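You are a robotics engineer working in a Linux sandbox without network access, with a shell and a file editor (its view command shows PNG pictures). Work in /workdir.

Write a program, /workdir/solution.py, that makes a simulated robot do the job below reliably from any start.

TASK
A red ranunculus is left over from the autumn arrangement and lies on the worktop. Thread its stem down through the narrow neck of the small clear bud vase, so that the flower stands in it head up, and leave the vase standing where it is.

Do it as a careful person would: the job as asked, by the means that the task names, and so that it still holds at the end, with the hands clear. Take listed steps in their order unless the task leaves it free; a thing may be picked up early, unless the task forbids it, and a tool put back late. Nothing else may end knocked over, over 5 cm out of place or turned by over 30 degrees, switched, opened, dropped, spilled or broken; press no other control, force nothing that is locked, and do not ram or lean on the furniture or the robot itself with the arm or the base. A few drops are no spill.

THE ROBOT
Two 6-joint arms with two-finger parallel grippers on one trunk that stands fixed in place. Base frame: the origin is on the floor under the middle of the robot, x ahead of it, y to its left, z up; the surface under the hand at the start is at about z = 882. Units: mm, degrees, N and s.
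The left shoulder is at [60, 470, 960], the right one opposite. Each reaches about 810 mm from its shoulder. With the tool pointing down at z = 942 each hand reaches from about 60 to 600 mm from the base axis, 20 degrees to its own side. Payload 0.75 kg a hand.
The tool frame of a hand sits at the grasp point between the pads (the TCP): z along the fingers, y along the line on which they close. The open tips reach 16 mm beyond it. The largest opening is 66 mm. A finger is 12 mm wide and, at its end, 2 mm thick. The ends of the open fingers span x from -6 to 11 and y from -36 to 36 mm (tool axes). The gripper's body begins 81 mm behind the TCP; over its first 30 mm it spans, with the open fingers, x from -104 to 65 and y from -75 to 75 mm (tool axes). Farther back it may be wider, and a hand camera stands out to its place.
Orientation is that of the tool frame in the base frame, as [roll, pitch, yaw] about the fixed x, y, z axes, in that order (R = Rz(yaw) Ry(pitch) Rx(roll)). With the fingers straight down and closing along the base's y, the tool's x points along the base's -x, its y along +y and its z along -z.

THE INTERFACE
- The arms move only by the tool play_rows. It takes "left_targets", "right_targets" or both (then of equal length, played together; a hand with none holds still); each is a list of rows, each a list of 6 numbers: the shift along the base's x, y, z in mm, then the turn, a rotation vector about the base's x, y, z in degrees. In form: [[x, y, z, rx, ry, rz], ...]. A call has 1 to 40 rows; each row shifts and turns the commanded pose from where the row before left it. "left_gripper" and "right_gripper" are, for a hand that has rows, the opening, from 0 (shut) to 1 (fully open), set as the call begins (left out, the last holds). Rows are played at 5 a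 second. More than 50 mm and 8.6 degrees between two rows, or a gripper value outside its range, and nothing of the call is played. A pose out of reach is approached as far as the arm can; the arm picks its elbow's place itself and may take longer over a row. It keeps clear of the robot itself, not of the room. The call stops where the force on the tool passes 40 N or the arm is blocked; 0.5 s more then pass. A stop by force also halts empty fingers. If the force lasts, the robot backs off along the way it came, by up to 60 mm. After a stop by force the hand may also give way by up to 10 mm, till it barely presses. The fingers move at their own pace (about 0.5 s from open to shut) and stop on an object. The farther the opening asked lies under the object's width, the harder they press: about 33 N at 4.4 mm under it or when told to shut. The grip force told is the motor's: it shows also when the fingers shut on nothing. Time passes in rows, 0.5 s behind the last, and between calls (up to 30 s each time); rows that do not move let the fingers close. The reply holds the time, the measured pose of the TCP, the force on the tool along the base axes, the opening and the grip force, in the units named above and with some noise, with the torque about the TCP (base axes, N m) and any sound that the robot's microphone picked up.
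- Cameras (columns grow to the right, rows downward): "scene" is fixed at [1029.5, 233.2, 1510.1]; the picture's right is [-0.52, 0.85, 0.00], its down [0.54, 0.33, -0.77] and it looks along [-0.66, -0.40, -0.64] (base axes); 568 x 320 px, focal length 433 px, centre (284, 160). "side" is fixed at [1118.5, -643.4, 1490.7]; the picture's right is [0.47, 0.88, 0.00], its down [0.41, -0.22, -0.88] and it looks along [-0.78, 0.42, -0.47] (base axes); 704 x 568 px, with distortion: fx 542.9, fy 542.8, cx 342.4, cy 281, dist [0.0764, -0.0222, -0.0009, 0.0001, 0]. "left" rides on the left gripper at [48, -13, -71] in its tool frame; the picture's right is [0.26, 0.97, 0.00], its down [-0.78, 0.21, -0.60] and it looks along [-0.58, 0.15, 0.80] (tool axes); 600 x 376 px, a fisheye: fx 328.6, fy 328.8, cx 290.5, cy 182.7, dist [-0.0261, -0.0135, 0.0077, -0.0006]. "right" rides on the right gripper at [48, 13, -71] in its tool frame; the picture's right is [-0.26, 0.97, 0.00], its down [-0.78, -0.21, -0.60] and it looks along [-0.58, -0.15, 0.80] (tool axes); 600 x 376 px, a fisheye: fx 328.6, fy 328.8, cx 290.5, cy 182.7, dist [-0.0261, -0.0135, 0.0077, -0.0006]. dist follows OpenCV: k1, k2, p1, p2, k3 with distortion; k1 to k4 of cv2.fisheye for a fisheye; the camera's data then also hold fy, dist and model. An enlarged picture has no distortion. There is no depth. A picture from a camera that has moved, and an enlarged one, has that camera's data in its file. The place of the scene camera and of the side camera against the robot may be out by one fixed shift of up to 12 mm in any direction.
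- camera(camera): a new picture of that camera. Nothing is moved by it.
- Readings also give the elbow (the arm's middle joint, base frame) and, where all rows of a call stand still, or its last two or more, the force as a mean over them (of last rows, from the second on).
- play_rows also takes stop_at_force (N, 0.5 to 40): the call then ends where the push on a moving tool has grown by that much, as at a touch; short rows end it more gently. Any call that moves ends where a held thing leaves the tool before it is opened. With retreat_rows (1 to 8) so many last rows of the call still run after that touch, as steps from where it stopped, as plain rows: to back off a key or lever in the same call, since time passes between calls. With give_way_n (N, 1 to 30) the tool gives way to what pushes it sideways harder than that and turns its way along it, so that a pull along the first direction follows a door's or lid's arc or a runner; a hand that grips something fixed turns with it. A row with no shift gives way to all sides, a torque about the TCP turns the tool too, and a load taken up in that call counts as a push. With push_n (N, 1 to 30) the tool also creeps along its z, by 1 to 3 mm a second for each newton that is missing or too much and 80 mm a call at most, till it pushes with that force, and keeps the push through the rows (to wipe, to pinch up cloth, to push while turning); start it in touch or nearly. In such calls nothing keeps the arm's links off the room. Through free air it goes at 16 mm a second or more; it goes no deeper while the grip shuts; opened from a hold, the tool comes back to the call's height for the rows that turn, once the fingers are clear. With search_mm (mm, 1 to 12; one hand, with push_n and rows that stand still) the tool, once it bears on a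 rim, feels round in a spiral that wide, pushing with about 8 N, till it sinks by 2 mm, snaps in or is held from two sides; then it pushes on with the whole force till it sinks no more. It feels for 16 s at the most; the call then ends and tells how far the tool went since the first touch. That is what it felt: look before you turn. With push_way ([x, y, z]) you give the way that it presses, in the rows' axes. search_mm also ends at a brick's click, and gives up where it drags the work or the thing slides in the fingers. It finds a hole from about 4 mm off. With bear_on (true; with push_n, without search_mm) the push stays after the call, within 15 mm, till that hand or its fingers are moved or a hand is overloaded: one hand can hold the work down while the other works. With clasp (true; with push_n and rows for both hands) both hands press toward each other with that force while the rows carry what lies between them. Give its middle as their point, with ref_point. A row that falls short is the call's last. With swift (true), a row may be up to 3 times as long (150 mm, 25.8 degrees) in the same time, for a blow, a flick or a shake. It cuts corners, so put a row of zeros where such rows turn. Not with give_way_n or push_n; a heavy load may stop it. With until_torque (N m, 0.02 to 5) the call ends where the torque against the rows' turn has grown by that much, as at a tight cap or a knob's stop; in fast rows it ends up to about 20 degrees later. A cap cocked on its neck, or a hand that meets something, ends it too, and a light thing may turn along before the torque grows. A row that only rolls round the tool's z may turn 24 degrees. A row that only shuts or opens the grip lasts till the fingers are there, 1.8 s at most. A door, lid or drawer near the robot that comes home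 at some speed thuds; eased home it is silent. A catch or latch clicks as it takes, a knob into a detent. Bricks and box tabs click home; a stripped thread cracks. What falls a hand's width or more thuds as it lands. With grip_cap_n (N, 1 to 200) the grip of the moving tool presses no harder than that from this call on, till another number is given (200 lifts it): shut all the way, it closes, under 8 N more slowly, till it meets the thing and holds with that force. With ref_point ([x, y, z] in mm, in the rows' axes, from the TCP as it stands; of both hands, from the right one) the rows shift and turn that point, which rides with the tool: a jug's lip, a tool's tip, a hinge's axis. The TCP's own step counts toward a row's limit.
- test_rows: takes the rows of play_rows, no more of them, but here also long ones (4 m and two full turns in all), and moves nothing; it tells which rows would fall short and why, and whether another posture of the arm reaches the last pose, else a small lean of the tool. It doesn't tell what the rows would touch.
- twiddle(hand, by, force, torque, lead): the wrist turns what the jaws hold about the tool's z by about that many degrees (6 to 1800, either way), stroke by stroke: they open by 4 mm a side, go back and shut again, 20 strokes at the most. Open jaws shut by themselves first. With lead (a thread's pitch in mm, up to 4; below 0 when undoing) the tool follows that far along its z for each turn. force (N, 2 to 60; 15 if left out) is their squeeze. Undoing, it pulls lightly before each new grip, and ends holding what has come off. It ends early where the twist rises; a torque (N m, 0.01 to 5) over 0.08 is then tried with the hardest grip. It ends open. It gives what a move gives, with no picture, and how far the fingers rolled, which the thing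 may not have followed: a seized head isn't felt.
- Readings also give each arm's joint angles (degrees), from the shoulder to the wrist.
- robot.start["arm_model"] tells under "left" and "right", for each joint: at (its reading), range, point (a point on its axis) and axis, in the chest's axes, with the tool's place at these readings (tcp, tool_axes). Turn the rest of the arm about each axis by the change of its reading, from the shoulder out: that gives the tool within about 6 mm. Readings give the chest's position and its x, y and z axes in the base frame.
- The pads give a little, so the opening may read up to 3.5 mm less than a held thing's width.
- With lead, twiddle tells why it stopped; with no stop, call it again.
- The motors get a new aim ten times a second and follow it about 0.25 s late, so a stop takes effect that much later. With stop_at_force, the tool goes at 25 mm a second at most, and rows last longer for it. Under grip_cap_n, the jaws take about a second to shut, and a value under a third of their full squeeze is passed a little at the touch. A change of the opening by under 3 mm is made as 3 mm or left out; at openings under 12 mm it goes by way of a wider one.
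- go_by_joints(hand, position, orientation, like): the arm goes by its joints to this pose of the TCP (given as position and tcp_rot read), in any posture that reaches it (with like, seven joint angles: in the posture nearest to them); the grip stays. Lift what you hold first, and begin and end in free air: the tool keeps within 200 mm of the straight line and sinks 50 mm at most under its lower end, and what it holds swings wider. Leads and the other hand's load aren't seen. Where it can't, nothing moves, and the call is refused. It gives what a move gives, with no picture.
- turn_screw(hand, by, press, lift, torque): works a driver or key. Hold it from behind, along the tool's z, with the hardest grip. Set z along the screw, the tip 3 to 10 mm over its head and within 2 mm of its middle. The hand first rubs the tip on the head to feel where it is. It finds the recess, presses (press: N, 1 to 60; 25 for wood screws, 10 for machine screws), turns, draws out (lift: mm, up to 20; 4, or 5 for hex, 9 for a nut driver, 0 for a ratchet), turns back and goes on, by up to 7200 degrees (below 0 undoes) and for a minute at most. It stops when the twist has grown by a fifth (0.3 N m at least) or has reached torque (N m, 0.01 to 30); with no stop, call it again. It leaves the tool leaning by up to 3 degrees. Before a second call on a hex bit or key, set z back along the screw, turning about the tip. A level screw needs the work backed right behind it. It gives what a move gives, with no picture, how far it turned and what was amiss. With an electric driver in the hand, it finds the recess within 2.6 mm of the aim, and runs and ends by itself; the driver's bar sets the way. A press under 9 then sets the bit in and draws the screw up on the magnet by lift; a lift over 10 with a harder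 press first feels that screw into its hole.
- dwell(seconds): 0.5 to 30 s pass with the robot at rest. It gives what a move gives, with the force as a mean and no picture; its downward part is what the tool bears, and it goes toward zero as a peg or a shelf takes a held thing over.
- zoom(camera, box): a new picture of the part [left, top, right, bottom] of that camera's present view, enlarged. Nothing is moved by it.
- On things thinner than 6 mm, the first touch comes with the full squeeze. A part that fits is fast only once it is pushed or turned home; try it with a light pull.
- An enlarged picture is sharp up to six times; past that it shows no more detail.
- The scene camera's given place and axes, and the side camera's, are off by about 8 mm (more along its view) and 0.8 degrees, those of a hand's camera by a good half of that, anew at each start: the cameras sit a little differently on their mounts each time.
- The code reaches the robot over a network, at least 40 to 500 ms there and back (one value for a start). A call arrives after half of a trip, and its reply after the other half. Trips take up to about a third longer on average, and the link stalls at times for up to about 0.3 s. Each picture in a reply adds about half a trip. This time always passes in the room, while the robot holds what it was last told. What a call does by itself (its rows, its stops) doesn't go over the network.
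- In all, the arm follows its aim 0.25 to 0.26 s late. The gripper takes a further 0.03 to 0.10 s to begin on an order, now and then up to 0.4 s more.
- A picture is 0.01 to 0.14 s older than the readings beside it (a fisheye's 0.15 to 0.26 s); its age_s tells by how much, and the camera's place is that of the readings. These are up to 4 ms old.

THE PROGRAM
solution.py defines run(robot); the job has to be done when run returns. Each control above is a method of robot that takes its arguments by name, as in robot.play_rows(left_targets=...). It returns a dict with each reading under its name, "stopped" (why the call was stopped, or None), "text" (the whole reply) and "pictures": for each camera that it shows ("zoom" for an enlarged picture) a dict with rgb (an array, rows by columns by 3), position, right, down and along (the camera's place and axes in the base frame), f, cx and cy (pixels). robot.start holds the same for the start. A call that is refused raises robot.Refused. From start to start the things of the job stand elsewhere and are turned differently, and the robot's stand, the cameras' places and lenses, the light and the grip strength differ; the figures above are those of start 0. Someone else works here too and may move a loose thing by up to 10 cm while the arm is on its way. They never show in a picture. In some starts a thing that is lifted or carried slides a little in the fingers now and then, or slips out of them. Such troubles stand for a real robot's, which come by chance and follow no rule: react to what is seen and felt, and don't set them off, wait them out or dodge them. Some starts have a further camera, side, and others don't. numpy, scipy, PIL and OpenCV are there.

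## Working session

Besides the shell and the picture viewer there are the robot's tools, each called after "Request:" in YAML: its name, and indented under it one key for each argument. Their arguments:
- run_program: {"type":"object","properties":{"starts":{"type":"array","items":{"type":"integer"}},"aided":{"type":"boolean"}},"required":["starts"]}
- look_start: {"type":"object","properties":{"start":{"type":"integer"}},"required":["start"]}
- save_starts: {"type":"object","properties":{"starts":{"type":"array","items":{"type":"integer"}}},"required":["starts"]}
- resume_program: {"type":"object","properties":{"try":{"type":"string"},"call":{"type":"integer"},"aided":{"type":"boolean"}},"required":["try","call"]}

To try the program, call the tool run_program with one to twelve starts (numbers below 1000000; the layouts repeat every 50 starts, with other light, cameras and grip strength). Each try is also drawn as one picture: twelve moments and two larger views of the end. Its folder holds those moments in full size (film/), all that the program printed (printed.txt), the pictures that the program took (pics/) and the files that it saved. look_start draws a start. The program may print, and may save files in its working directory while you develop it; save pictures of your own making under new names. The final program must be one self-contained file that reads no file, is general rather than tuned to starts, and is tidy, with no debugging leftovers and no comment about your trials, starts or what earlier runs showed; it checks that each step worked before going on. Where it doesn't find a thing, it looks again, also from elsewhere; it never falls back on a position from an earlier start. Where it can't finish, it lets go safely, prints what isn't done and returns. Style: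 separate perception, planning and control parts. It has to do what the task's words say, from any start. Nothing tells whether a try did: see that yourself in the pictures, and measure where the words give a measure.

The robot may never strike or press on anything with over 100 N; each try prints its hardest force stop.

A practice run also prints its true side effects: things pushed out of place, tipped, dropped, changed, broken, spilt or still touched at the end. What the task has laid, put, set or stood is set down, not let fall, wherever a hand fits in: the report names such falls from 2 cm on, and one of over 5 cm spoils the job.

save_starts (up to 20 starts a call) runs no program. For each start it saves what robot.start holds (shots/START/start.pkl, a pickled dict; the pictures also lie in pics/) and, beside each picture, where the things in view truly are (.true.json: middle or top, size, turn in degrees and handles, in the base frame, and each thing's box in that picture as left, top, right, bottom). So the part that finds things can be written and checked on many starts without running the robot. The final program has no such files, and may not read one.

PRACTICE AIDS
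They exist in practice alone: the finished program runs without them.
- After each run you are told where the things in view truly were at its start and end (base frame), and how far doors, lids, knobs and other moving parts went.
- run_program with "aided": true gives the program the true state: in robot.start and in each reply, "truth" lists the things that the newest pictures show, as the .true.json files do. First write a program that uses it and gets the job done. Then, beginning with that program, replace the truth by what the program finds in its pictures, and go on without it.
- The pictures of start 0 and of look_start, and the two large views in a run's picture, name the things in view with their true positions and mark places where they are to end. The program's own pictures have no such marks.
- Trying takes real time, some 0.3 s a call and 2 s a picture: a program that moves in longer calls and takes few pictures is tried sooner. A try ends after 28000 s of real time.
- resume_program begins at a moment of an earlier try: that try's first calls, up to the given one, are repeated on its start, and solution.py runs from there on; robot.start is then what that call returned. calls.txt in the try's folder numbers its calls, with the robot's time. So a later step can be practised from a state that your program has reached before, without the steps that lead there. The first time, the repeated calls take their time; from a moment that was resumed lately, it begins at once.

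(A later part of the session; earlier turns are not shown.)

Request:
run_program:
  starts: [5,0,2,4,12,25]

```text
start 5: the program ran to its end; ended at 154 s after 73 calls; force stops 0; side effects: none; picture: runs/011_start5/film.png
truly, at the start (base frame, mm): ranunculus middle [460.0, -31.0, 893.0], turned 115.0 degrees; bud vase top [438.0, 122.0, 892.0], turned -59.0 degrees; food waste caddy handle middle [386.0, 300.0, 1033.0], turned to -94.0 degrees (shut -94.0, open 94.0); bud vase middle [438.0, 122.0, 955.0], turned -59.0 degrees; food waste caddy lid middle [481.0, 300.0, 1075.0], turned to -0.0 degrees (shut 0.0, open 108.0); food waste caddy middle [480.0, 300.0, 974.0], turned 90.0 degrees
truly, at the end (base frame, mm): ranunculus middle [434.0, 116.0, 998.0], turned -30.0 degrees; bud vase top [438.0, 122.0, 892.0], turned -59.0 degrees; food waste caddy handle middle [386.0, 300.0, 1033.0], turned to -94.0 degrees (shut -94.0, open 94.0); food waste caddy lid middle [481.0, 300.0, 1075.0], turned to -0.0 degrees (shut 0.0, open 108.0); food waste caddy middle [480.0, 300.0, 974.0], turned 90.0 degrees
truly, parts that move: food waste caddy handle turns from -94 (shut) to 94 (open) degrees: -94 at the start, -94 to -94 on the way, -94 at the end; food waste caddy lid turns from 0 (shut) to 108 (open) degrees: -0 at the start, -0 to -0 on the way, -0 at the end; leaf mist bottle trigger turns from 0 (shut) to 20 (open) degrees: -0 at the start, -0 to -0 on the way, -0 at the end
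['plan right 104.0 0 -15 None', 'TROUBLE the right arm cannot go straight there', 'The flower stands in the vase.']

start 0: the program ran to its end; ended at 227 s after 116 calls; force stops 2, the hardest at 40 N; side effects: none; picture: runs/011_start0/film.png
truly, at the start (base frame, mm): ranunculus middle [510.0, -31.0, 893.0], turned 115.0 degrees; bud vase top [601.0, 129.0, 892.0], turned -36.0 degrees; food waste caddy handle middle [436.0, 300.0, 1033.0], turned to -94.0 degrees (shut -94.0, open 94.0); food waste caddy lid middle [531.0, 300.0, 1075.0], turned to -0.0 degrees (shut 0.0, open 108.0); food waste caddy middle [530.0, 300.0, 974.0], turned 90.0 degrees; bud vase middle [601.0, 129.0, 955.0], turned -36.0 degrees
truly, at the end (base frame, mm): ranunculus middle [508.0, -33.0, 892.0], turned 65.0 degrees; bud vase top [601.0, 129.0, 892.0], turned -36.0 degrees; bud vase middle [601.0, 129.0, 955.0], turned -36.0 degrees; food waste caddy handle middle [436.0, 300.0, 1033.0], turned to -94.0 degrees (shut -94.0, open 94.0); food waste caddy lid middle [531.0, 300.0, 1075.0], turned to -0.0 degrees (shut 0.0, open 108.0); leaf mist bottle middle [920.0, 0.0, 992.0], turned 110.0 degrees; food waste caddy middle [530.0, 300.0, 974.0], turned 90.0 degrees; leaf mist bottle trigger middle [930.0, -29.0, 1060.0], turned to -0.0 degrees (shut 0.0, open 20.0); hob plus key middle [852.0, -392.0, 883.0], slid to -0.0 (shut 0.0, open 2.0)
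truly, parts that move: food waste caddy handle turns from -94 (shut) to 94 (open) degrees: -94 at the start, -94 to -94 on the way, -94 at the end; food waste caddy lid turns from 0 (shut) to 108 (open) degrees: -0 at the start, -0 to -0 on the way, -0 at the end; leaf mist bottle trigger turns from 0 (shut) to 20 (open) degrees: -0 at the start, -0 to -0 on the way, -0 at the end; hob plus key slides from 0 (shut) to 2 (open) mm: -0 at the start, -0 to -0 on the way, -0 at the end
['plan right 104.0 0 -28 [-25.  100.   -0.5   0. ]', 'TROUBLE the fingers have not got the bare stem', 'plan right 104.0 0 -28 [  0.  100.   -0.5   0. ]', 'TROUBLE the fingers have not got the bare stem', 'plan right 69.0 0 -15 [-25.  100.   -0.5  -0. ]', 's are from after the stop); the commanded pose is now the measured one', 'plan right 69.0 0 -15 [-25.  100.   -0.5   0. ]', 's are from after the stop); the commanded pose is now the measured one', 'plan right 69.0 0 -15 [-25.  100.   -0.5   0. ]', 'TROUBLE the fingers have not got the bare stem', 'TROUBLE the right arm did not get there: out of reach', 'TROUBLE the right arm did not get there: out of reach', 'TROUBLE the right arm did not get there: out of reach', 'Not done.']

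start 2: the program ran to its end; ended at 101 s after 60 calls; force stops 0; side effects: none; picture: runs/011_start2/film.png
truly, at the start (base frame, mm): ranunculus middle [460.0, 19.0, 893.0], turned 115.0 degrees; bud vase top [359.0, 161.0, 892.0], turned -154.0 degrees; food waste caddy handle middle [386.0, 350.0, 1033.0], turned to -94.0 degrees (shut -94.0, open 94.0); food waste caddy lid middle [481.0, 350.0, 1075.0], turned to -0.0 degrees (shut 0.0, open 108.0); bud vase middle [359.0, 161.0, 955.0], turned -154.0 degrees; food waste caddy middle [480.0, 350.0, 974.0], turned 90.0 degrees; woody acacia branch middle [764.0, -675.0, 890.0], turned -5.0 degrees
truly, at the end (base frame, mm): ranunculus middle [350.0, 165.0, 999.0], turned -82.0 degrees; bud vase top [358.0, 167.0, 892.0], turned -162.0 degrees; food waste caddy handle middle [386.0, 350.0, 1033.0], turned to -94.0 degrees (shut -94.0, open 94.0); food waste caddy lid middle [481.0, 350.0, 1075.0], turned to -0.0 degrees (shut 0.0, open 108.0); food waste caddy middle [480.0, 350.0, 974.0], turned 90.0 degrees; bud vase middle [358.0, 167.0, 955.0], turned -162.0 degrees
truly, parts that move: food waste caddy handle turns from -94 (shut) to 94 (open) degrees: -94 at the start, -94 to -94 on the way, -94 at the end; food waste caddy lid turns from 0 (shut) to 108 (open) degrees: -0 at the start, -0 to -0 on the way, -0 at the end; leaf mist bottle trigger turns from 0 (shut) to 20 (open) degrees: -0 at the start, -0 to -0 on the way, -0 at the end
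['plan left 104.0 18 0 None', 'The flower stands in the vase.']

start 4: the program ran to its end; ended at 439 s after 291 calls; force stops 0; side effects: none; picture: runs/011_start4/film.png
truly, at the start (base frame, mm): ranunculus middle [460.0, -81.0, 893.0], turned 115.0 degrees; bud vase top [511.0, 82.0, 892.0], turned -18.0 degrees; food waste caddy handle middle [386.0, 250.0, 1033.0], turned to -94.0 degrees (shut -94.0, open 94.0); food waste caddy lid middle [481.0, 250.0, 1075.0], turned to -0.0 degrees (shut 0.0, open 108.0); food waste caddy middle [480.0, 250.0, 974.0], turned 90.0 degrees; bud vase middle [511.0, 82.0, 955.0], turned -18.0 degrees
truly, at the end (base frame, mm): ranunculus middle [513.0, 90.0, 999.0], turned 149.0 degrees; bud vase top [511.0, 82.0, 892.0], turned -18.0 degrees; food waste caddy handle middle [386.0, 250.0, 1033.0], turned to -94.0 degrees (shut -94.0, open 94.0); food waste caddy lid middle [481.0, 250.0, 1075.0], turned to -0.0 degrees (shut 0.0, open 108.0); food waste caddy middle [480.0, 250.0, 974.0], turned 90.0 degrees
truly, parts that move: food waste caddy handle turns from -94 (shut) to 94 (open) degrees: -94 at the start, -94 to -94 on the way, -94 at the end; food waste caddy lid turns from 0 (shut) to 108 (open) degrees: -0 at the start, -0 to -0 on the way, -0 at the end; leaf mist bottle trigger turns from 0 (shut) to 20 (open) degrees: -0 at the start, -0 to -0 on the way, -0 at the end
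['plan right 104.0 0 -15 None', 'TROUBLE the fingers have not got the bare stem', 'plan right 104.0 0 -15 None', 'TROUBLE the fingers have not got the bare stem', 'plan right 104.0 0 -15 None', 'TROUBLE the fingers have not got the bare stem', 'plan right 104.0 0 -15 None', 'TROUBLE the fingers have not got the bare stem', 'plan right 104.0 0 -15 None', 'TROUBLE the fingers have not got the bare stem', 'plan right 104.0 0 -15 None', 'TROUBLE the fingers have not got the bare stem', 'plan right 104.0 0 -15 None', 'The flower stands in the vase.']

start 12: the program ran to its end; ended at 292 s after 147 calls; force stops 0; side effects: none; picture: runs/011_start12/film.png
truly, at the start (base frame, mm): ranunculus middle [460.0, -81.0, 893.0], turned 115.0 degrees; bud vase top [344.0, 77.0, 892.0], turned -104.0 degrees; food waste caddy handle middle [386.0, 250.0, 1033.0], turned to -94.0 degrees (shut -94.0, open 94.0); food waste caddy lid middle [481.0, 250.0, 1075.0], turned to -0.0 degrees (shut 0.0, open 108.0); bud vase middle [344.0, 77.0, 955.0], turned -104.0 degrees; food waste caddy middle [480.0, 250.0, 974.0], turned 90.0 degrees
truly, at the end (base frame, mm): ranunculus middle [350.0, 78.0, 998.0], turned 112.0 degrees; bud vase top [343.0, 76.0, 892.0], turned -100.0 degrees; food waste caddy handle middle [386.0, 250.0, 1033.0], turned to -94.0 degrees (shut -94.0, open 94.0); food waste caddy lid middle [481.0, 250.0, 1075.0], turned to -0.0 degrees (shut 0.0, open 108.0); food waste caddy middle [480.0, 250.0, 974.0], turned 90.0 degrees
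truly, parts that move: food waste caddy handle turns from -94 (shut) to 94 (open) degrees: -94 at the start, -94 to -94 on the way, -94 at the end; food waste caddy lid turns from 0 (shut) to 108 (open) degrees: -0 at the start, -0 to -0 on the way, -0 at the end; leaf mist bottle trigger turns from 0 (shut) to 20 (open) degrees: -0 at the start, -0 to -0 on the way, -0 at the end; hob plus key slides from 0 (shut) to 2 (open) mm: -0 at the start, -0 to -0 on the way, -0 at the end
['plan right 104.0 0 0 None', 'TROUBLE the fingers have not got the bare stem', 'plan right 104.0 0 0 None', 'TROUBLE the right arm cannot go straight there', 'plan right 104.0 0 -15 None', 'The flower stands in the vase.']

start 25: the program ran to its end; ended at 131 s after 90 calls; force stops 0; side effects: stem is still touched; picture: runs/011_start25/film.png
truly, at the start (base frame, mm): ranunculus middle [510.0, 19.0, 893.0], turned 115.0 degrees; bud vase top [609.0, 179.0, 892.0], turned 99.0 degrees; food waste caddy handle middle [436.0, 350.0, 1033.0], turned to -94.0 degrees (shut -94.0, open 94.0); food waste caddy lid middle [531.0, 350.0, 1075.0], turned to -0.0 degrees (shut 0.0, open 108.0); food waste caddy middle [530.0, 350.0, 974.0], turned 90.0 degrees; bud vase middle [609.0, 179.0, 955.0], turned 99.0 degrees
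truly, at the end (base frame, mm): ranunculus middle [613.0, 168.0, 1064.0], turned 16.0 degrees; bud vase top [609.0, 179.0, 892.0], turned 99.0 degrees; bud vase middle [609.0, 179.0, 955.0], turned 99.0 degrees; food waste caddy lid middle [531.0, 350.0, 1075.0], turned to -0.0 degrees (shut 0.0, open 108.0); food waste caddy middle [530.0, 350.0, 974.0], turned 90.0 degrees; food waste caddy handle middle [436.0, 350.0, 1033.0], turned to -94.0 degrees (shut -94.0, open 94.0); leaf mist bottle middle [920.0, 50.0, 992.0], turned 110.0 degrees; leaf mist bottle trigger middle [930.0, 21.0, 1060.0], turned to -0.0 degrees (shut 0.0, open 20.0); dish cloth middle [919.0, 331.0, 881.0], its own corners [[1085.0, 183.0, 881.0], [1066.0, 486.0, 882.0], [763.0, 473.0, 881.0], [781.0, 171.0, 883.0]], 100% lying open
truly, parts that move: food waste caddy handle turns from -94 (shut) to 94 (open) degrees: -94 at the start, -94 to -94 on the way, -94 at the end; food waste caddy lid turns from 0 (shut) to 108 (open) degrees: -0 at the start, -0 to -0 on the way, -0 at the end; leaf mist bottle trigger turns from 0 (shut) to 20 (open) degrees: -0 at the start, -0 to -0 on the way, -0 at the end; hob plus key slides from 0 (shut) to 2 (open) mm: -0 at the start, -0 to -0 on the way, -0 at the end
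['plan left 104.0 25 0 None', 'TROUBLE the stem does not show inside the neck', 'TROUBLE the left arm cannot go straight there', 'TROUBLE the left arm cannot go straight there', 'TROUBLE the left arm cannot go straight there', 'TROUBLE the left arm cannot go straight there', 'TROUBLE the left arm cannot go straight there', 'TROUBLE the left arm cannot go straight there', 'TROUBLE the left arm cannot go straight there', 'Not done.']
```

```bash
cd /workdir && ls && wc -l src/*.py solution.py && cat tools/build.sh && cat src/a_head.py
```

```text
__pycache__
pics
runs
shots
solution.py
src
start0
tools
view
   168 src/a_head.py
   479 src/b_see.py
   406 src/c_plan.py
   242 src/d_ctrl.py
   403 src/e_job.py
    15 src/x_body.py
    72 src/x_collect.py
    35 src/x_pre.py
  1698 solution.py
  3518 total
#!/bin/bash
cd /workdir; cat src/a_head.py src/b_see.py src/c_plan.py src/d_ctrl.py src/e_job.py > solution.py
[ "$1" = final ] && sed -i '/# DBG$/d' solution.py
python -m py_compile solution.py && wc -l solution.py
"""Thread a ranunculus that lies on the worktop into a bud vase.

One hand takes the stem just under the head and stands it upright over the vase. The other
hand's camera and the fixed cameras measure the stem against the vase's mouth, so that the
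errors of arms and cameras cancel, and the stem is fed down the neck along its own curve.

Parts: geometry, perception, planning, control, and the job that ties them together.
Lengths are in mm, in the base frame unless a name says otherwise.
"""
import copy
import itertools
from dataclasses import dataclass, field, replace
from functools import cached_property

import cv2
import numpy as np
from scipy import ndimage
from scipy.optimize import least_squares
from scipy.spatial import ConvexHull
from scipy.spatial.transform import Rotation

TABLE_Z = 880.0
WORKTOP_X, WORKTOP_Y = (220.0, 760.0), (-400.0, 520.0)      # the part in front of the arms

STEM_LENGTH = 167.0                 # from the cut end to the sepals
STEM_RADIUS = 2.3
LEAVES_FROM = 124.0                 # where the leaves spread from the stem
HEAD_RADIUS = 24.0
HEAD_MIDDLE = 13.0                  # beyond the sepals
SEPAL_HEIGHT = 20.5                 # over the worktop, where the flower lies on its petals

VASE_HEIGHT = 149.0
VASE_FLOOR = 11.0
VASE_RADIUS = 34.5
RIM_RADII = (10.0, 12.2)
VASE_OUTLINE = np.array([[0, 34.5], [39, 34.5], [50, 30.5], [66, 19.5], [79, 11], [86, 9.7], [132, 9.7], [149, 12]])

CADDY_HALF = np.array([97.0, 109.0])
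CADDY_HEIGHT = 200.0

UP = np.array([0.0, 0.0, 1.0])


# ======================================================================================
# Geometry
# ======================================================================================

def norm(v):
    return np.linalg.norm(v, axis=-1)


def unit(v):
    return v / norm(v)[..., None]


def turn(vector):
    """Rotation matrices for rotation vectors in radians, of any leading shape."""
    vector = np.asarray(vector, float)
    return Rotation.from_rotvec(vector.reshape(-1, 3)).as_matrix().reshape(vector.shape + (3,))


def about(axis, angle):
    return turn(np.asarray(angle, float)[..., None] * np.asarray(axis, float))


def turn_between(a, b):
    """The least rotation that takes direction a to direction b."""
    axis = np.cross(unit(a), unit(b))
    return turn(axis * np.arctan2(norm(axis), unit(a) @ unit(b)) / max(norm(axis), 1e-9))


def rotvec(matrix):
    return Rotation.from_matrix(matrix).as_rotvec()


def box_distance(points, low, high):
    outside = np.maximum(low - points, points - high)
    return norm(np.maximum(outside, 0)) + np.minimum(outside.max(-1), 0)


def grid(*axes):
    return np.stack(np.meshgrid(*axes, indexing="ij"), -1).reshape(-1, len(axes))


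@dataclass
class Pose:
    """A frame, or a stack of frames: origin p and axes R (as columns)."""
    p: np.ndarray
    R: np.ndarray

    def __getitem__(self, index):
        return Pose(self.p[index], self.R[index])

    def to_world(self, points):
        return points @ np.swapaxes(self.R, -1, -2) + (self.p[..., None, :] if np.ndim(points) > 1 else self.p)

    def to_local(self, points):
        return (points - (self.p[..., None, :] if np.ndim(points) > 1 else self.p)) @ self.R

    def shifted(self, by):
        return Pose(self.p + by, self.R)

    @staticmethod
    def stack(poses):
        return Pose(np.array([pose.p for pose in poses]), np.array([pose.R for pose in poses]))


@dataclass
class Stem:
    """The flower as a parabola through the cut end, the middle of the stem and the sepals."""
    nodes: np.ndarray

    def at(self, s):
        """Points at the distances s from the cut end."""
        t = np.asarray(s, float)[..., None] / STEM_LENGTH
        end, middle, sepals = self.nodes
        return end * (1 - t) * (1 - 2 * t) + middle * 4 * t * (1 - t) + sepals * t * (2 * t - 1)

    def tangent(self, s):
        return unit(self.at(s + 1.0) - self.at(s - 1.0))

    @property
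    def head(self):
        return self.nodes[2] + HEAD_MIDDLE * self.tangent(STEM_LENGTH)

    @property
    def p(self):
        """The point that stands for the flower's place."""
        return self.at(LEAVES_FROM)

    @property
    def bow(self):
        return self.nodes[1] - (self.nodes[0] + self.nodes[2]) / 2

    @property
    def lying(self):
        """The arguments of lying_nodes for a flower on the worktop."""
        ahead = unit((self.nodes[2] - self.nodes[0]) * [1, 1, 0])
        return np.r_[self.nodes[2, :2], np.arctan2(ahead[1], ahead[0]), self.bow @ np.cross(UP, ahead)]

    def place_at_height(self, z):
        """How far from its cut end an upright stem crosses a level."""
        s = np.linspace(-60, STEM_LENGTH + 60, 100)
        return np.interp(z, self.at(s)[:, 2], s)

    def shifted(self, by):
        return Stem(self.nodes + by)

    def balls(self):
        centres = np.vstack([self.at(np.linspace(0, STEM_LENGTH - 15, 9)), self.head])
        return centres, np.r_[np.full(9, 4.0), HEAD_RADIUS]

    def seen_from(self, pose):
        return Stem(pose.to_local(self.nodes))

    def carried_by(self, pose):
        return Stem(pose.to_world(self.nodes))


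def lying_nodes(x, y, heading, bow):
    """Stem nodes of flowers that rest on their petals and their cut end, the sepals over x, y."""
    x, y, heading, bow = np.broadcast_arrays(x, y, heading, bow)
    zero = np.zeros(x.shape)
    ahead = np.stack([np.cos(heading), np.sin(heading), zero], -1)
    sepals = np.stack([x, y, zero + TABLE_Z + SEPAL_HEIGHT], -1)
    end = sepals - ahead * (STEM_LENGTH - 2.5) - UP * (SEPAL_HEIGHT - STEM_RADIUS)
    middle = (end + sepals) / 2 + np.cross(UP, ahead) * bow[..., None]
    return np.stack([end, middle, sepals], -2)
```

```bash
cd /workdir && cat src/c_plan.py
```

```text
# ======================================================================================
# Planning
# ======================================================================================

AXIS_Y = np.array([0.0, 1.0, 0.0])
HOLD_AT = 104.0                     # on the bare stem, just under the leaves
LEAST_HOLD = 92.0                   # held lower, the flower would have too far to sink
PICK_OPENING = 26.0
RELEASE_OPENING = 50.0
RIM_GAP = 15.0                      # between the held point of the stem and the rim
THREAD_DEPTHS = np.array([-30.0, 15, 50, HOLD_AT - RIM_GAP])
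ENOUGH = 30.0                       # a margin beyond which more is no better


class Arm:
    """Kinematics and shape of one arm. Joints are in radians, each about the +z or +y of its link."""

    def __init__(self, name, start):
        model = start["arm_model"][name]
        point = np.array(model["point"])
        self.name = name
        self.sign = np.array([model["axis"][0][2], 1, 1] * 2).round()[[0, 1, 2, 3, 4, 0]]
        self.shoulder = np.array(start["chest position"]) + point[1]
        upper = point[3] - point[1]
        self.upper, self.fore = norm(upper), norm(point[5] - point[3])
        self.hand = norm(np.array(model["tcp"]) - point[5])
        azimuth = np.radians(model["at"][0]) * self.sign[0]
        outward = upper[0] * np.cos(azimuth) + upper[1] * np.sin(azimuth)
        self.crank = np.arctan2(outward, upper[2]) - np.radians(model["at"][1])
        self.limits = np.radians(np.delete(np.array(model["range"]), 2, 0))
        self.limits[4, 0] = np.radians(10)      # one wrist posture only, and off its singularity

    def joints(self, reading):
        return np.radians(np.delete(reading, 2)) * self.sign

    def forward(self, q):
        """Tool pose, elbow and wrist for joint angles q."""
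        base = about(UP, q[..., 0])
        elbow = self.shoulder + self.upper * (base @ about(AXIS_Y, q[..., 1] + self.crank))[..., 2]
        forearm = base @ about(AXIS_Y, q[..., 1] + q[..., 2])
        wrist = elbow + self.fore * forearm[..., 2]
        R = forearm @ about(UP, q[..., 3]) @ about(AXIS_Y, q[..., 4]) @ about(UP, q[..., 5])
        return Pose(wrist + self.hand * R[..., 2], R), elbow, wrist

    def inverse(self, pose):
        """Joint angles for tool poses, and the room to the limits of reach and joints (mm)."""
        d = pose.p - self.hand * pose.R[..., 2] - self.shoulder
        longest = self.upper + self.fore
        span = np.clip(norm(d), 60, longest - 0.01)
        lean = np.arctan2(norm(d[..., :2]), d[..., 2])
        upper = lean - np.arccos((self.upper ** 2 + span ** 2 - self.fore ** 2) / (2 * self.upper * span))
        fore = lean + np.arccos((self.fore ** 2 + span ** 2 - self.upper ** 2) / (2 * self.fore * span))
        azimuth = np.arctan2(d[..., 1], d[..., 0])
        M = np.swapaxes(about(UP, azimuth) @ about(AXIS_Y, fore), -1, -2) @ pose.R
        q = np.stack([azimuth, upper - self.crank, fore - upper + self.crank,
                      np.arctan2(M[..., 1, 2], M[..., 0, 2]), np.arccos(np.clip(M[..., 2, 2], -1, 1)),
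                      np.arctan2(M[..., 2, 1], -M[..., 2, 0])], -1)
        joint_room = np.minimum(q - self.limits[:, 0], self.limits[:, 1] - q).min(-1)
        return q, np.minimum(1.5 * (longest - 5 - norm(d)), 3 * (np.degrees(joint_room) - 2))

    def boxes(self, opening):
        """The hand as boxes in the tool frame (low and high corners); the first three are the fingers."""
        w = opening / 2
        camera = sorted(self.sign[0] * np.array([-2, 30]))
        return np.array([[[-12, -w - 8, -5], [12, w + 8, 16]],
                         [[-22, -w - 16, -35], [22, w + 16, -5]],
                         [[-33, -w - 26, -76], [33, w + 26, -35]],
                         [[-27, -75, -111], [27, 75, -76]],
                         [[-32, -30, -225], [32, 30, -111]],
                         [[-106, -26, -158], [-30, 26, -92]],
                         [[25, camera[0], -102], [66, camera[1], -70]]], float)

    def skin(self, opening):
        """Points on the boxes of the hand."""
        return np.vstack([grid(*[np.linspace(a, b, 2 + int((b - a) / 50)) for a, b in box.T])
                          for box in self.boxes(opening)])

    def links(self, elbow, wrist):
        """Balls along the upper arm and the forearm."""
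        t = np.linspace(0, 1, 8)[:, None]
        upper = self.shoulder + t[2:] * (elbow - self.shoulder)[..., None, :]
        fore = elbow[..., None, :] + t * (wrist - elbow)[..., None, :]
        return np.concatenate([upper, fore], -2), 40.0

    def balls(self, q):
        """The whole arm as balls, for the other arm to keep clear of."""
        pose, elbow, wrist = self.forward(q)
        links, radius = self.links(elbow, wrist)
        hand = pose.to_world(self.skin(66.0))
        return np.vstack([links, hand]), np.r_[np.full(len(links), radius + 10), np.full(len(hand), 20.0)]


@dataclass
class Room:
    """What an arm has to keep clear of: the worktop, the vase, the caddy and further balls."""
    vase: np.ndarray = None
    caddy: Pose = None
    others: list = field(default_factory=list)
    floor: float = TABLE_Z

    def plus(self, *balls):
        return replace(self, others=self.others + list(balls))

    def balls(self):
        groups = list(self.others)
        if self.vase is not None:
            heights = np.array([10, 36, 70, 88, 101, 114, 127, 140])
            groups.append((self.vase + heights[:, None] * UP, np.array([36, 36, 17, 12, 12, 12, 12, 15])))
        if not groups:
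            return np.full((1, 3), 1e4), np.zeros(1)
        return np.vstack([g[0] for g in groups]), np.concatenate([g[1] for g in groups])

    def caddy_distance(self, points):
        if self.caddy is None:
            return np.full(points.shape[:-1], np.inf)
        local = self.caddy.to_local(points)
        x, y = CADDY_HALF
        body = box_distance(local, np.array([-x, -y, 0]), np.array([x, y, CADDY_HEIGHT]))
        handle = box_distance(local, np.array([-x - 36, -y - 7, 140]), np.array([8, y + 7, 168]))
        return np.minimum(body, handle)

    def clearance(self, arm, q, opening, held=None, near_table=False):
        """Least distance of the arm, and of a flower that it holds, from the room, for a stack of q."""
        pose, elbow, wrist = arm.forward(q)
        centres, radii = self.balls()
        boxes = arm.boxes(opening)
        skin = pose.to_world(arm.skin(opening))
        links, link_radius = arm.links(elbow, wrist)
        local = pose.to_local(centres)[..., None, :]
        body = skin[..., arm.skin(opening)[:, 2] < -70, :] if near_table else skin
        gaps = [(box_distance(local, boxes[:, 0], boxes[:, 1]).min(-1) - radii).min(-1),
                (norm(links[..., None, :] - centres) - radii).min((-1, -2)) - link_radius,
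                self.caddy_distance(skin).min(-1),
                self.caddy_distance(links).min(-1) - link_radius,
                body[..., 2].min(-1) - self.floor,
                norm(skin[..., :2]).min(-1) - 60]
        if held is not None:
            points, sizes = held.balls()
            points = pose.to_world(points)
            gaps += [((norm(points[..., None, :] - centres) - radii).min(-1) - sizes).min(-1),
                     (self.caddy_distance(points) - sizes).min(-1)]
            if not near_table:
                gaps.append((points[..., 2] - sizes).min(-1) - self.floor)
        return np.min(gaps, axis=0)

    def margin(self, arm, pose, opening, **more):
        """The lesser of clearance and room to the arm's limits, for a stack of tool poses."""
        q, room = arm.inverse(pose)
        within = room > 0
        if within.any():
            room[within] = np.minimum(room[within], self.clearance(arm, q[within], opening, **more))
        return room

    def hides(self, eyes, targets, arm=None, q=None):
        """Whether the caddy, or the given arm, stands between each eye and any of the targets."""
        t = np.r_[np.linspace(0.02, 0.5, 25), np.linspace(0.54, 0.95, 10)][:, None, None]
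        points = (targets + t * (eyes[:, None, None, :] - targets)).reshape(len(eyes), -1, 3)
        gap = self.caddy_distance(points).min(-1)
        if arm is not None:
            pose, elbow, wrist = arm.forward(q)
            boxes = arm.boxes(10.0)[1:]
            links, radius = arm.links(elbow, wrist)
            gap = np.min([gap, box_distance(pose.to_local(points)[..., None, :], boxes[:, 0], boxes[:, 1]).min((1, 2)),
                          norm(points[..., None, :] - links).min((1, 2)) - radius], axis=0)
        return gap < 4


def joint_line(a, b):
    steps = int(np.abs(b - a).max() / np.radians(2.5)) + 2
    return np.linspace(a, b, steps)


def plan_path(room, arm, start, goal, opening, held=None):
    """Joint angles along a clear way between two postures, or None."""
    def gaps(path):
        return room.clearance(arm, path, opening, held)

    ends = gaps(np.array([start, goal]))

    def clear(path):
        places = arm.forward(path)[0].p
        from_ends = norm(places[:, None] - places[[0, -1]])
        wanted = np.minimum((ends - 3 + 0.15 * from_ends).min(-1), 35)
        return (gaps(path) >= wanted).all()

    def raised(q, by):
        pose = arm.forward(q)[0]
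        inward = unit((arm.shoulder - pose.p) * [1, 1, 0])
        for back in (0, 0.4, 0.8):
            lifted, reach = arm.inverse(pose.shifted(by * (UP + back * inward)))
            if reach > 0:
                return lifted
        return q

    routes = [[raised(start, a), raised(goal, b)] for a, b in
              sorted(itertools.product((0, 60, 130, 220), repeat=2), key=sum)]
    rng = np.random.default_rng(0)
    for spread in np.linspace(0.15, 0.8, 150):
        via = np.clip((start + goal) / 2 + spread * rng.normal(size=6) - [0, 0.3, 0.1, 0, 0, 0],
                      arm.limits[:, 0] + 0.1, arm.limits[:, 1] - 0.1)
        via[2] = max(via[2], 0.5)
        routes.append([raised(start, rng.choice([0, 80])), via, raised(goal, rng.choice([0, 80]))])
    for route in routes:
        stops = [start] + route + [goal]
        path = np.vstack([joint_line(a, b) for a, b in zip(stops, stops[1:])])
        if clear(path):
            return path
    return None


@dataclass
class Grasp:
    """A hold on a lying stem: where along it, leaning toward the head and rolled about it (degrees)."""
    arm: Arm
    at: float
    lean: float
    roll: float

    @property
    def awkwardness(self):
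        """What a leaning or rolled hold costs, in mm of margin."""
        return 0.05 * self.lean + 0.5 * max(self.lean - 18, 0) + 0.2 * abs(self.roll) + 0.3 * max(abs(self.roll) - 15, 0)

    def pose(self, stem, back=0.0):
        """The tool pose with the fingertips on the worktop, or drawn back from there with the leaves in view."""
        point, along = stem.at(self.at), stem.tangent(self.at)
        lean, roll = np.radians([self.lean, self.roll])
        plumb = unit(along * along[..., 2:] - UP)
        down = np.cos(roll) * plumb + np.sin(roll) * np.cross(along, plumb)
        z = np.cos(lean) * down - np.sin(lean) * along
        x = np.cos(lean) * along + np.sin(lean) * down
        R = np.stack([x, np.cross(z, x), z], -1)
        tips = grid([-6, 7], [-PICK_OPENING / 2 - 2, PICK_OPENING / 2 + 2], [16])
        spare = point[..., 2] + (R[..., 2, :] @ tips.T).min(-1) - TABLE_Z
        depth = (spare / z[..., 2])[..., None]
        return Pose(point - (depth + back) * z + 0.2 * back * x, R)

    def margin(self, room, stem):
        """The margin of the way down to a lying flower, or to each of a stack of them."""
        poses = Pose.stack([self.pose(stem, back) for back in (0, 25, 55)])
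        return room.margin(self.arm, poses, PICK_OPENING + 10, near_table=True).min(0)


def grasps(arms, places=(HOLD_AT,)):
    return [Grasp(*choice) for choice in itertools.product(arms, places, (0, 10, 18, 25, 30), (0, -15, 15, -28, 28))]


def plan_hover(room, grasp, stem):
    """A pose high over the lying flower from which the hand's camera sees it."""
    point = stem.at(grasp.at)
    axis = unit(np.cross(UP, grasp.arm.shoulder - point))
    poses = []
    for back, tilt in itertools.product((170, 135, 100), (0, 10, 20, 30)):
        pose, R = grasp.pose(stem, back), about(axis, np.radians(tilt))
        poses.append(Pose(point + R @ (pose.p - point), R @ pose.R))
    margins = room.margin(grasp.arm, Pose.stack(poses), 66.0)
    return poses[(np.minimum(margins, 50) - 1.5 * np.arange(len(poses))).argmax()]


def threading_poses(held, vase, depth, azimuths):
    """Tool poses that put so much of the held stem down the middle of the neck, for each tool azimuth."""
    at_mouth = max(depth, 0.0)
    in_neck = max(at_mouth - 55.0, 0.0)
    upright = turn_between(held.at(at_mouth + 1) - held.at(in_neck), UP)
    R = about(UP, np.asarray(azimuths) - np.arctan2(upright[1, 2], upright[0, 2])) @ upright
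    pin = held.at(at_mouth) + (held.at((at_mouth + in_neck) / 2) - (held.at(at_mouth) + held.at(in_neck)) / 2) / 2
    return Pose(vase + (VASE_HEIGHT + at_mouth - depth) * UP - R @ pin, R)


def plan_threading(room, arm, held):
    """Tool azimuths at THREAD_DEPTHS that keep the best margin with the least turning, and that margin."""
    azimuths = np.radians(np.arange(-120, 150, 5.0))
    depths = np.r_[THREAD_DEPTHS[:-1], holding_place(held) - RIM_GAP]
    poses = [threading_poses(held, room.vase, depth, azimuths) for depth in depths]
    margins = np.array([replace(room, vase=None).margin(arm, pose, opening)
                        for pose, opening in zip(poses, (5.0, 5.0, 5.0, RELEASE_OPENING / 2))])
    rolls = np.array([arm.inverse(pose)[0][:, [3, 5]] for pose in poses])
    costs = np.maximum(ENOUGH - margins, 0) ** 2 / 10 - 0.05 * np.minimum(margins, 70)
    swing = np.degrees(np.abs(azimuths[:, None] - azimuths))
    total, choices = costs[0], []
    for k in range(1, len(costs)):
        flips = np.abs(rolls[k][:, None] - rolls[k - 1]).max(-1) > np.radians(60)
        step = total + 0.1 * swing + 0.01 * swing ** 2 + 1e6 * flips
        choices.append(step.argmin(1))
        total = step.min(1) + costs[k]
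    chain = [total.argmin()]
    for choice in reversed(choices):
        chain.insert(0, choice[chain[0]])
    return azimuths[chain], margins[np.arange(len(chain)), chain].min()


def holding_place(held):
    """How far from its cut end a stem, given in the tool frame, passes between the pads."""
    s = np.arange(0.0, STEM_LENGTH)
    return s[np.abs(held.at(s)[:, 0]).argmin()]


def off_middle(stem, vase):
    """How far an upright stem lies from the middle of the neck, or its end from there while it is still outside."""
    heights = np.linspace(VASE_HEIGHT - 60, VASE_HEIGHT, 5) + TABLE_Z
    return norm((stem.at(np.maximum(stem.place_at_height(heights), 0)) - vase)[:, :2]).max()


def standing_stem(vase):
    """About where the flower comes to stand, with its leaves in the mouth."""
    return Stem(vase + np.outer(VASE_HEIGHT - LEAVES_FROM + np.linspace(0, STEM_LENGTH, 3), UP))


def laying_pose(held, R, place):
    """The tool pose, turned about as R, that makes the held stem lie as the stem place does."""
    R = turn_between(R @ (held.nodes[2] - held.nodes[0]), place.nodes[2] - place.nodes[0]) @ R
    return Pose(place.nodes[[0, 2]].mean(0) - R @ held.nodes[[0, 2]].mean(0), R)


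def way_back(pose):
    """The shift that takes open fingers off the flower: level ones stay under its head."""
    back = -pose.R[:, 2]
    return 55 * back if back[2] > 0.7 else 55 * unit(back * [1, 1, 0]) + 15 * UP


def places_on_worktop(room, stem):
    """Poses (x, y, heading, bow) for the flower that are free and lie among things that the worktop bears."""
    corners = room.caddy.to_world(grid([-70, 70], [-80, 80], [0])) if room.caddy else np.zeros((0, 3))
    hull = ConvexHull(np.vstack([stem.nodes, stem.head + grid([-15, 15], [-15, 15], [0]), room.vase, corners])[:, :2])
    steps = np.arange(-150, 151, 25.0)
    moves = grid(steps, steps, np.radians([-60, -30, 0, 30, 60]), [0])
    nodes = lying_nodes(*(stem.lying + moves).T)
    points = Stem(np.moveaxis(nodes, 1, 0)[:, :, None]).at(np.linspace(0, STEM_LENGTH + HEAD_MIDDLE, 7))
    borne = (points[..., :2] @ hull.equations[:, :2].T + hull.equations[:, 2]).max((1, 2)) < 15
    free = np.minimum(norm((points - room.vase)[..., :2]) - VASE_RADIUS, room.caddy_distance(points)).min(1) > 55
    return (stem.lying + moves)[borne & free]


def plan_pick(room, arms, stem):
    """A hold for threading the flower, and None; or, where no hold suits both the flower's place
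    and the vase's, a hold for moving it and the place where it should lie instead."""
    threading = {(g.arm, g.lean): plan_threading(room, g.arm, stem.seen_from(g.pose(stem)))[1]
                 for g in grasps(arms) if g.roll == 0}

    def worth(grasp, flowers):
        return np.minimum(grasp.margin(room, flowers), min(threading[grasp.arm, grasp.lean], ENOUGH)) - grasp.awkwardness

    direct = max(grasps(arms), key=lambda g: worth(g, stem))
    value = worth(direct, stem)
    places = places_on_worktop(room, stem) if value < ENOUGH / 2 else []
    if len(places):
        flowers = Stem(np.moveaxis(lying_nodes(*places.T), 1, 0))
        usable = [g for g in grasps(arms) if abs(g.roll) < 20 and threading[g.arm, g.lean] - g.awkwardness > value + 5]
        movers = sorted(grasps(arms, (HOLD_AT, HOLD_AT - 35)), key=lambda g: g.awkwardness - min(g.margin(room, stem), ENOUGH))[:12]
        moving = np.array([np.minimum(g.margin(room, flowers), min(g.margin(room, stem), ENOUGH)) - g.awkwardness for g in movers])
        then = np.max([worth(g, flowers) for g in usable] + [np.full(len(places), -np.inf)], axis=0)
        values = np.minimum(moving.max(0), then) - 0.02 * norm(flowers.nodes - stem.nodes[:, None]).max(0)
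        best = values.argmax()
        if values[best] > max(value + 4, -5):
            return movers[moving[:, best].argmax()], Stem(flowers.nodes[:, best])
    return (direct if value + direct.awkwardness > 2 else None), None


def camera_poses(room, arm, mount, eyes, target):
    """Tool poses that put the hand's camera at the eyes and aim it at the target, each rolled
    about its view to where the arm has the most room; and their margins."""
    along = unit(target - eyes)
    down = unit(UP - along * along[..., 2:])
    rolls = np.radians(np.arange(-180, 180, 30.0))
    R = np.stack([np.cross(down, along), down, along], -1) @ about(UP, rolls)[:, None] @ mount.R.T
    poses = Pose(eyes - R @ mount.p, R)
    margins = np.array([room.margin(arm, poses[k], 66.0) for k in range(len(rolls))])
    best = (np.minimum(margins, 70) - 3 * np.abs(rolls)[:, None]).argmax(0), np.arange(len(eyes))
    return poses[best], margins[best]


def spread(eyes, vase):
    """How well views from the eyes fix an upright line over the vase: 0 from one side, 1 from two at right angles."""
    sides = unit((np.reshape(eyes, (-1, 3)) - vase)[:, :2])
    return np.linalg.eigvalsh(sides.T @ sides)[0]


def plan_vantages(room, arm, mount, holder, postures, eyes_known, eyes_tried):
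    """Tool poses from which the free hand's camera sees the mouth past the holding arm, the most telling first."""
    mouth = room.vase + VASE_HEIGHT * UP
    azimuth, rise, distance = grid(np.radians(np.arange(-180, 180, 15.0)), np.radians([30, 40, 50, 60]), [250, 330, 420]).T
    eyes = mouth + distance[:, None] * np.stack([np.cos(azimuth) * np.cos(rise), np.sin(azimuth) * np.cos(rise), np.sin(rise)], 1)
    poses, margins = camera_poses(room.plus(holder.balls(postures[0]), holder.balls(postures[-1])), arm, mount, eyes, mouth - 15 * UP)
    usable = (margins > 15) & ~room.hides(eyes, mouth + np.outer([-60, -30, 0], UP), holder, postures[0])
    for tried in eyes_tried:
        usable &= norm(eyes - tried) > 90
    hidden = room.hides(eyes, mouth + np.outer([-50, -20], UP), holder, postures[-1])
    spreads = np.array([spread(eyes_known + [eye], room.vase) for eye in eyes])
    values = (100 * np.minimum(spreads, 0.6) - 0.7 * np.degrees(rise) - 0.08 * distance - 0.8 * np.maximum(55 - margins, 0)
              - 20 * hidden)
    return [poses[k] for k in np.argsort(-values) if usable[k]]


def parking_pose(arm):
    """Fingers down, drawn in and out to the arm's own side."""
    offset = [225, 40, 225] if arm.name == "left" else [220, -170, 200]
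    return Pose(arm.shoulder + offset, np.diag([-1.0, 1.0, -1.0]))


def plan_lookouts(room, arm, mount):
    """Tool poses from which the hand's camera surveys the worktop from high up."""
    eyes = np.array([[400.0, 230, 1290], [290, 140, 1290]]) * [1, np.sign(arm.shoulder[1]), 1]
    poses, margins = camera_poses(room, arm, mount, eyes, np.array([480.0, 100, TABLE_Z + 70]))
    return [poses[k] for k in range(len(eyes)) if margins[k] > 10]
```

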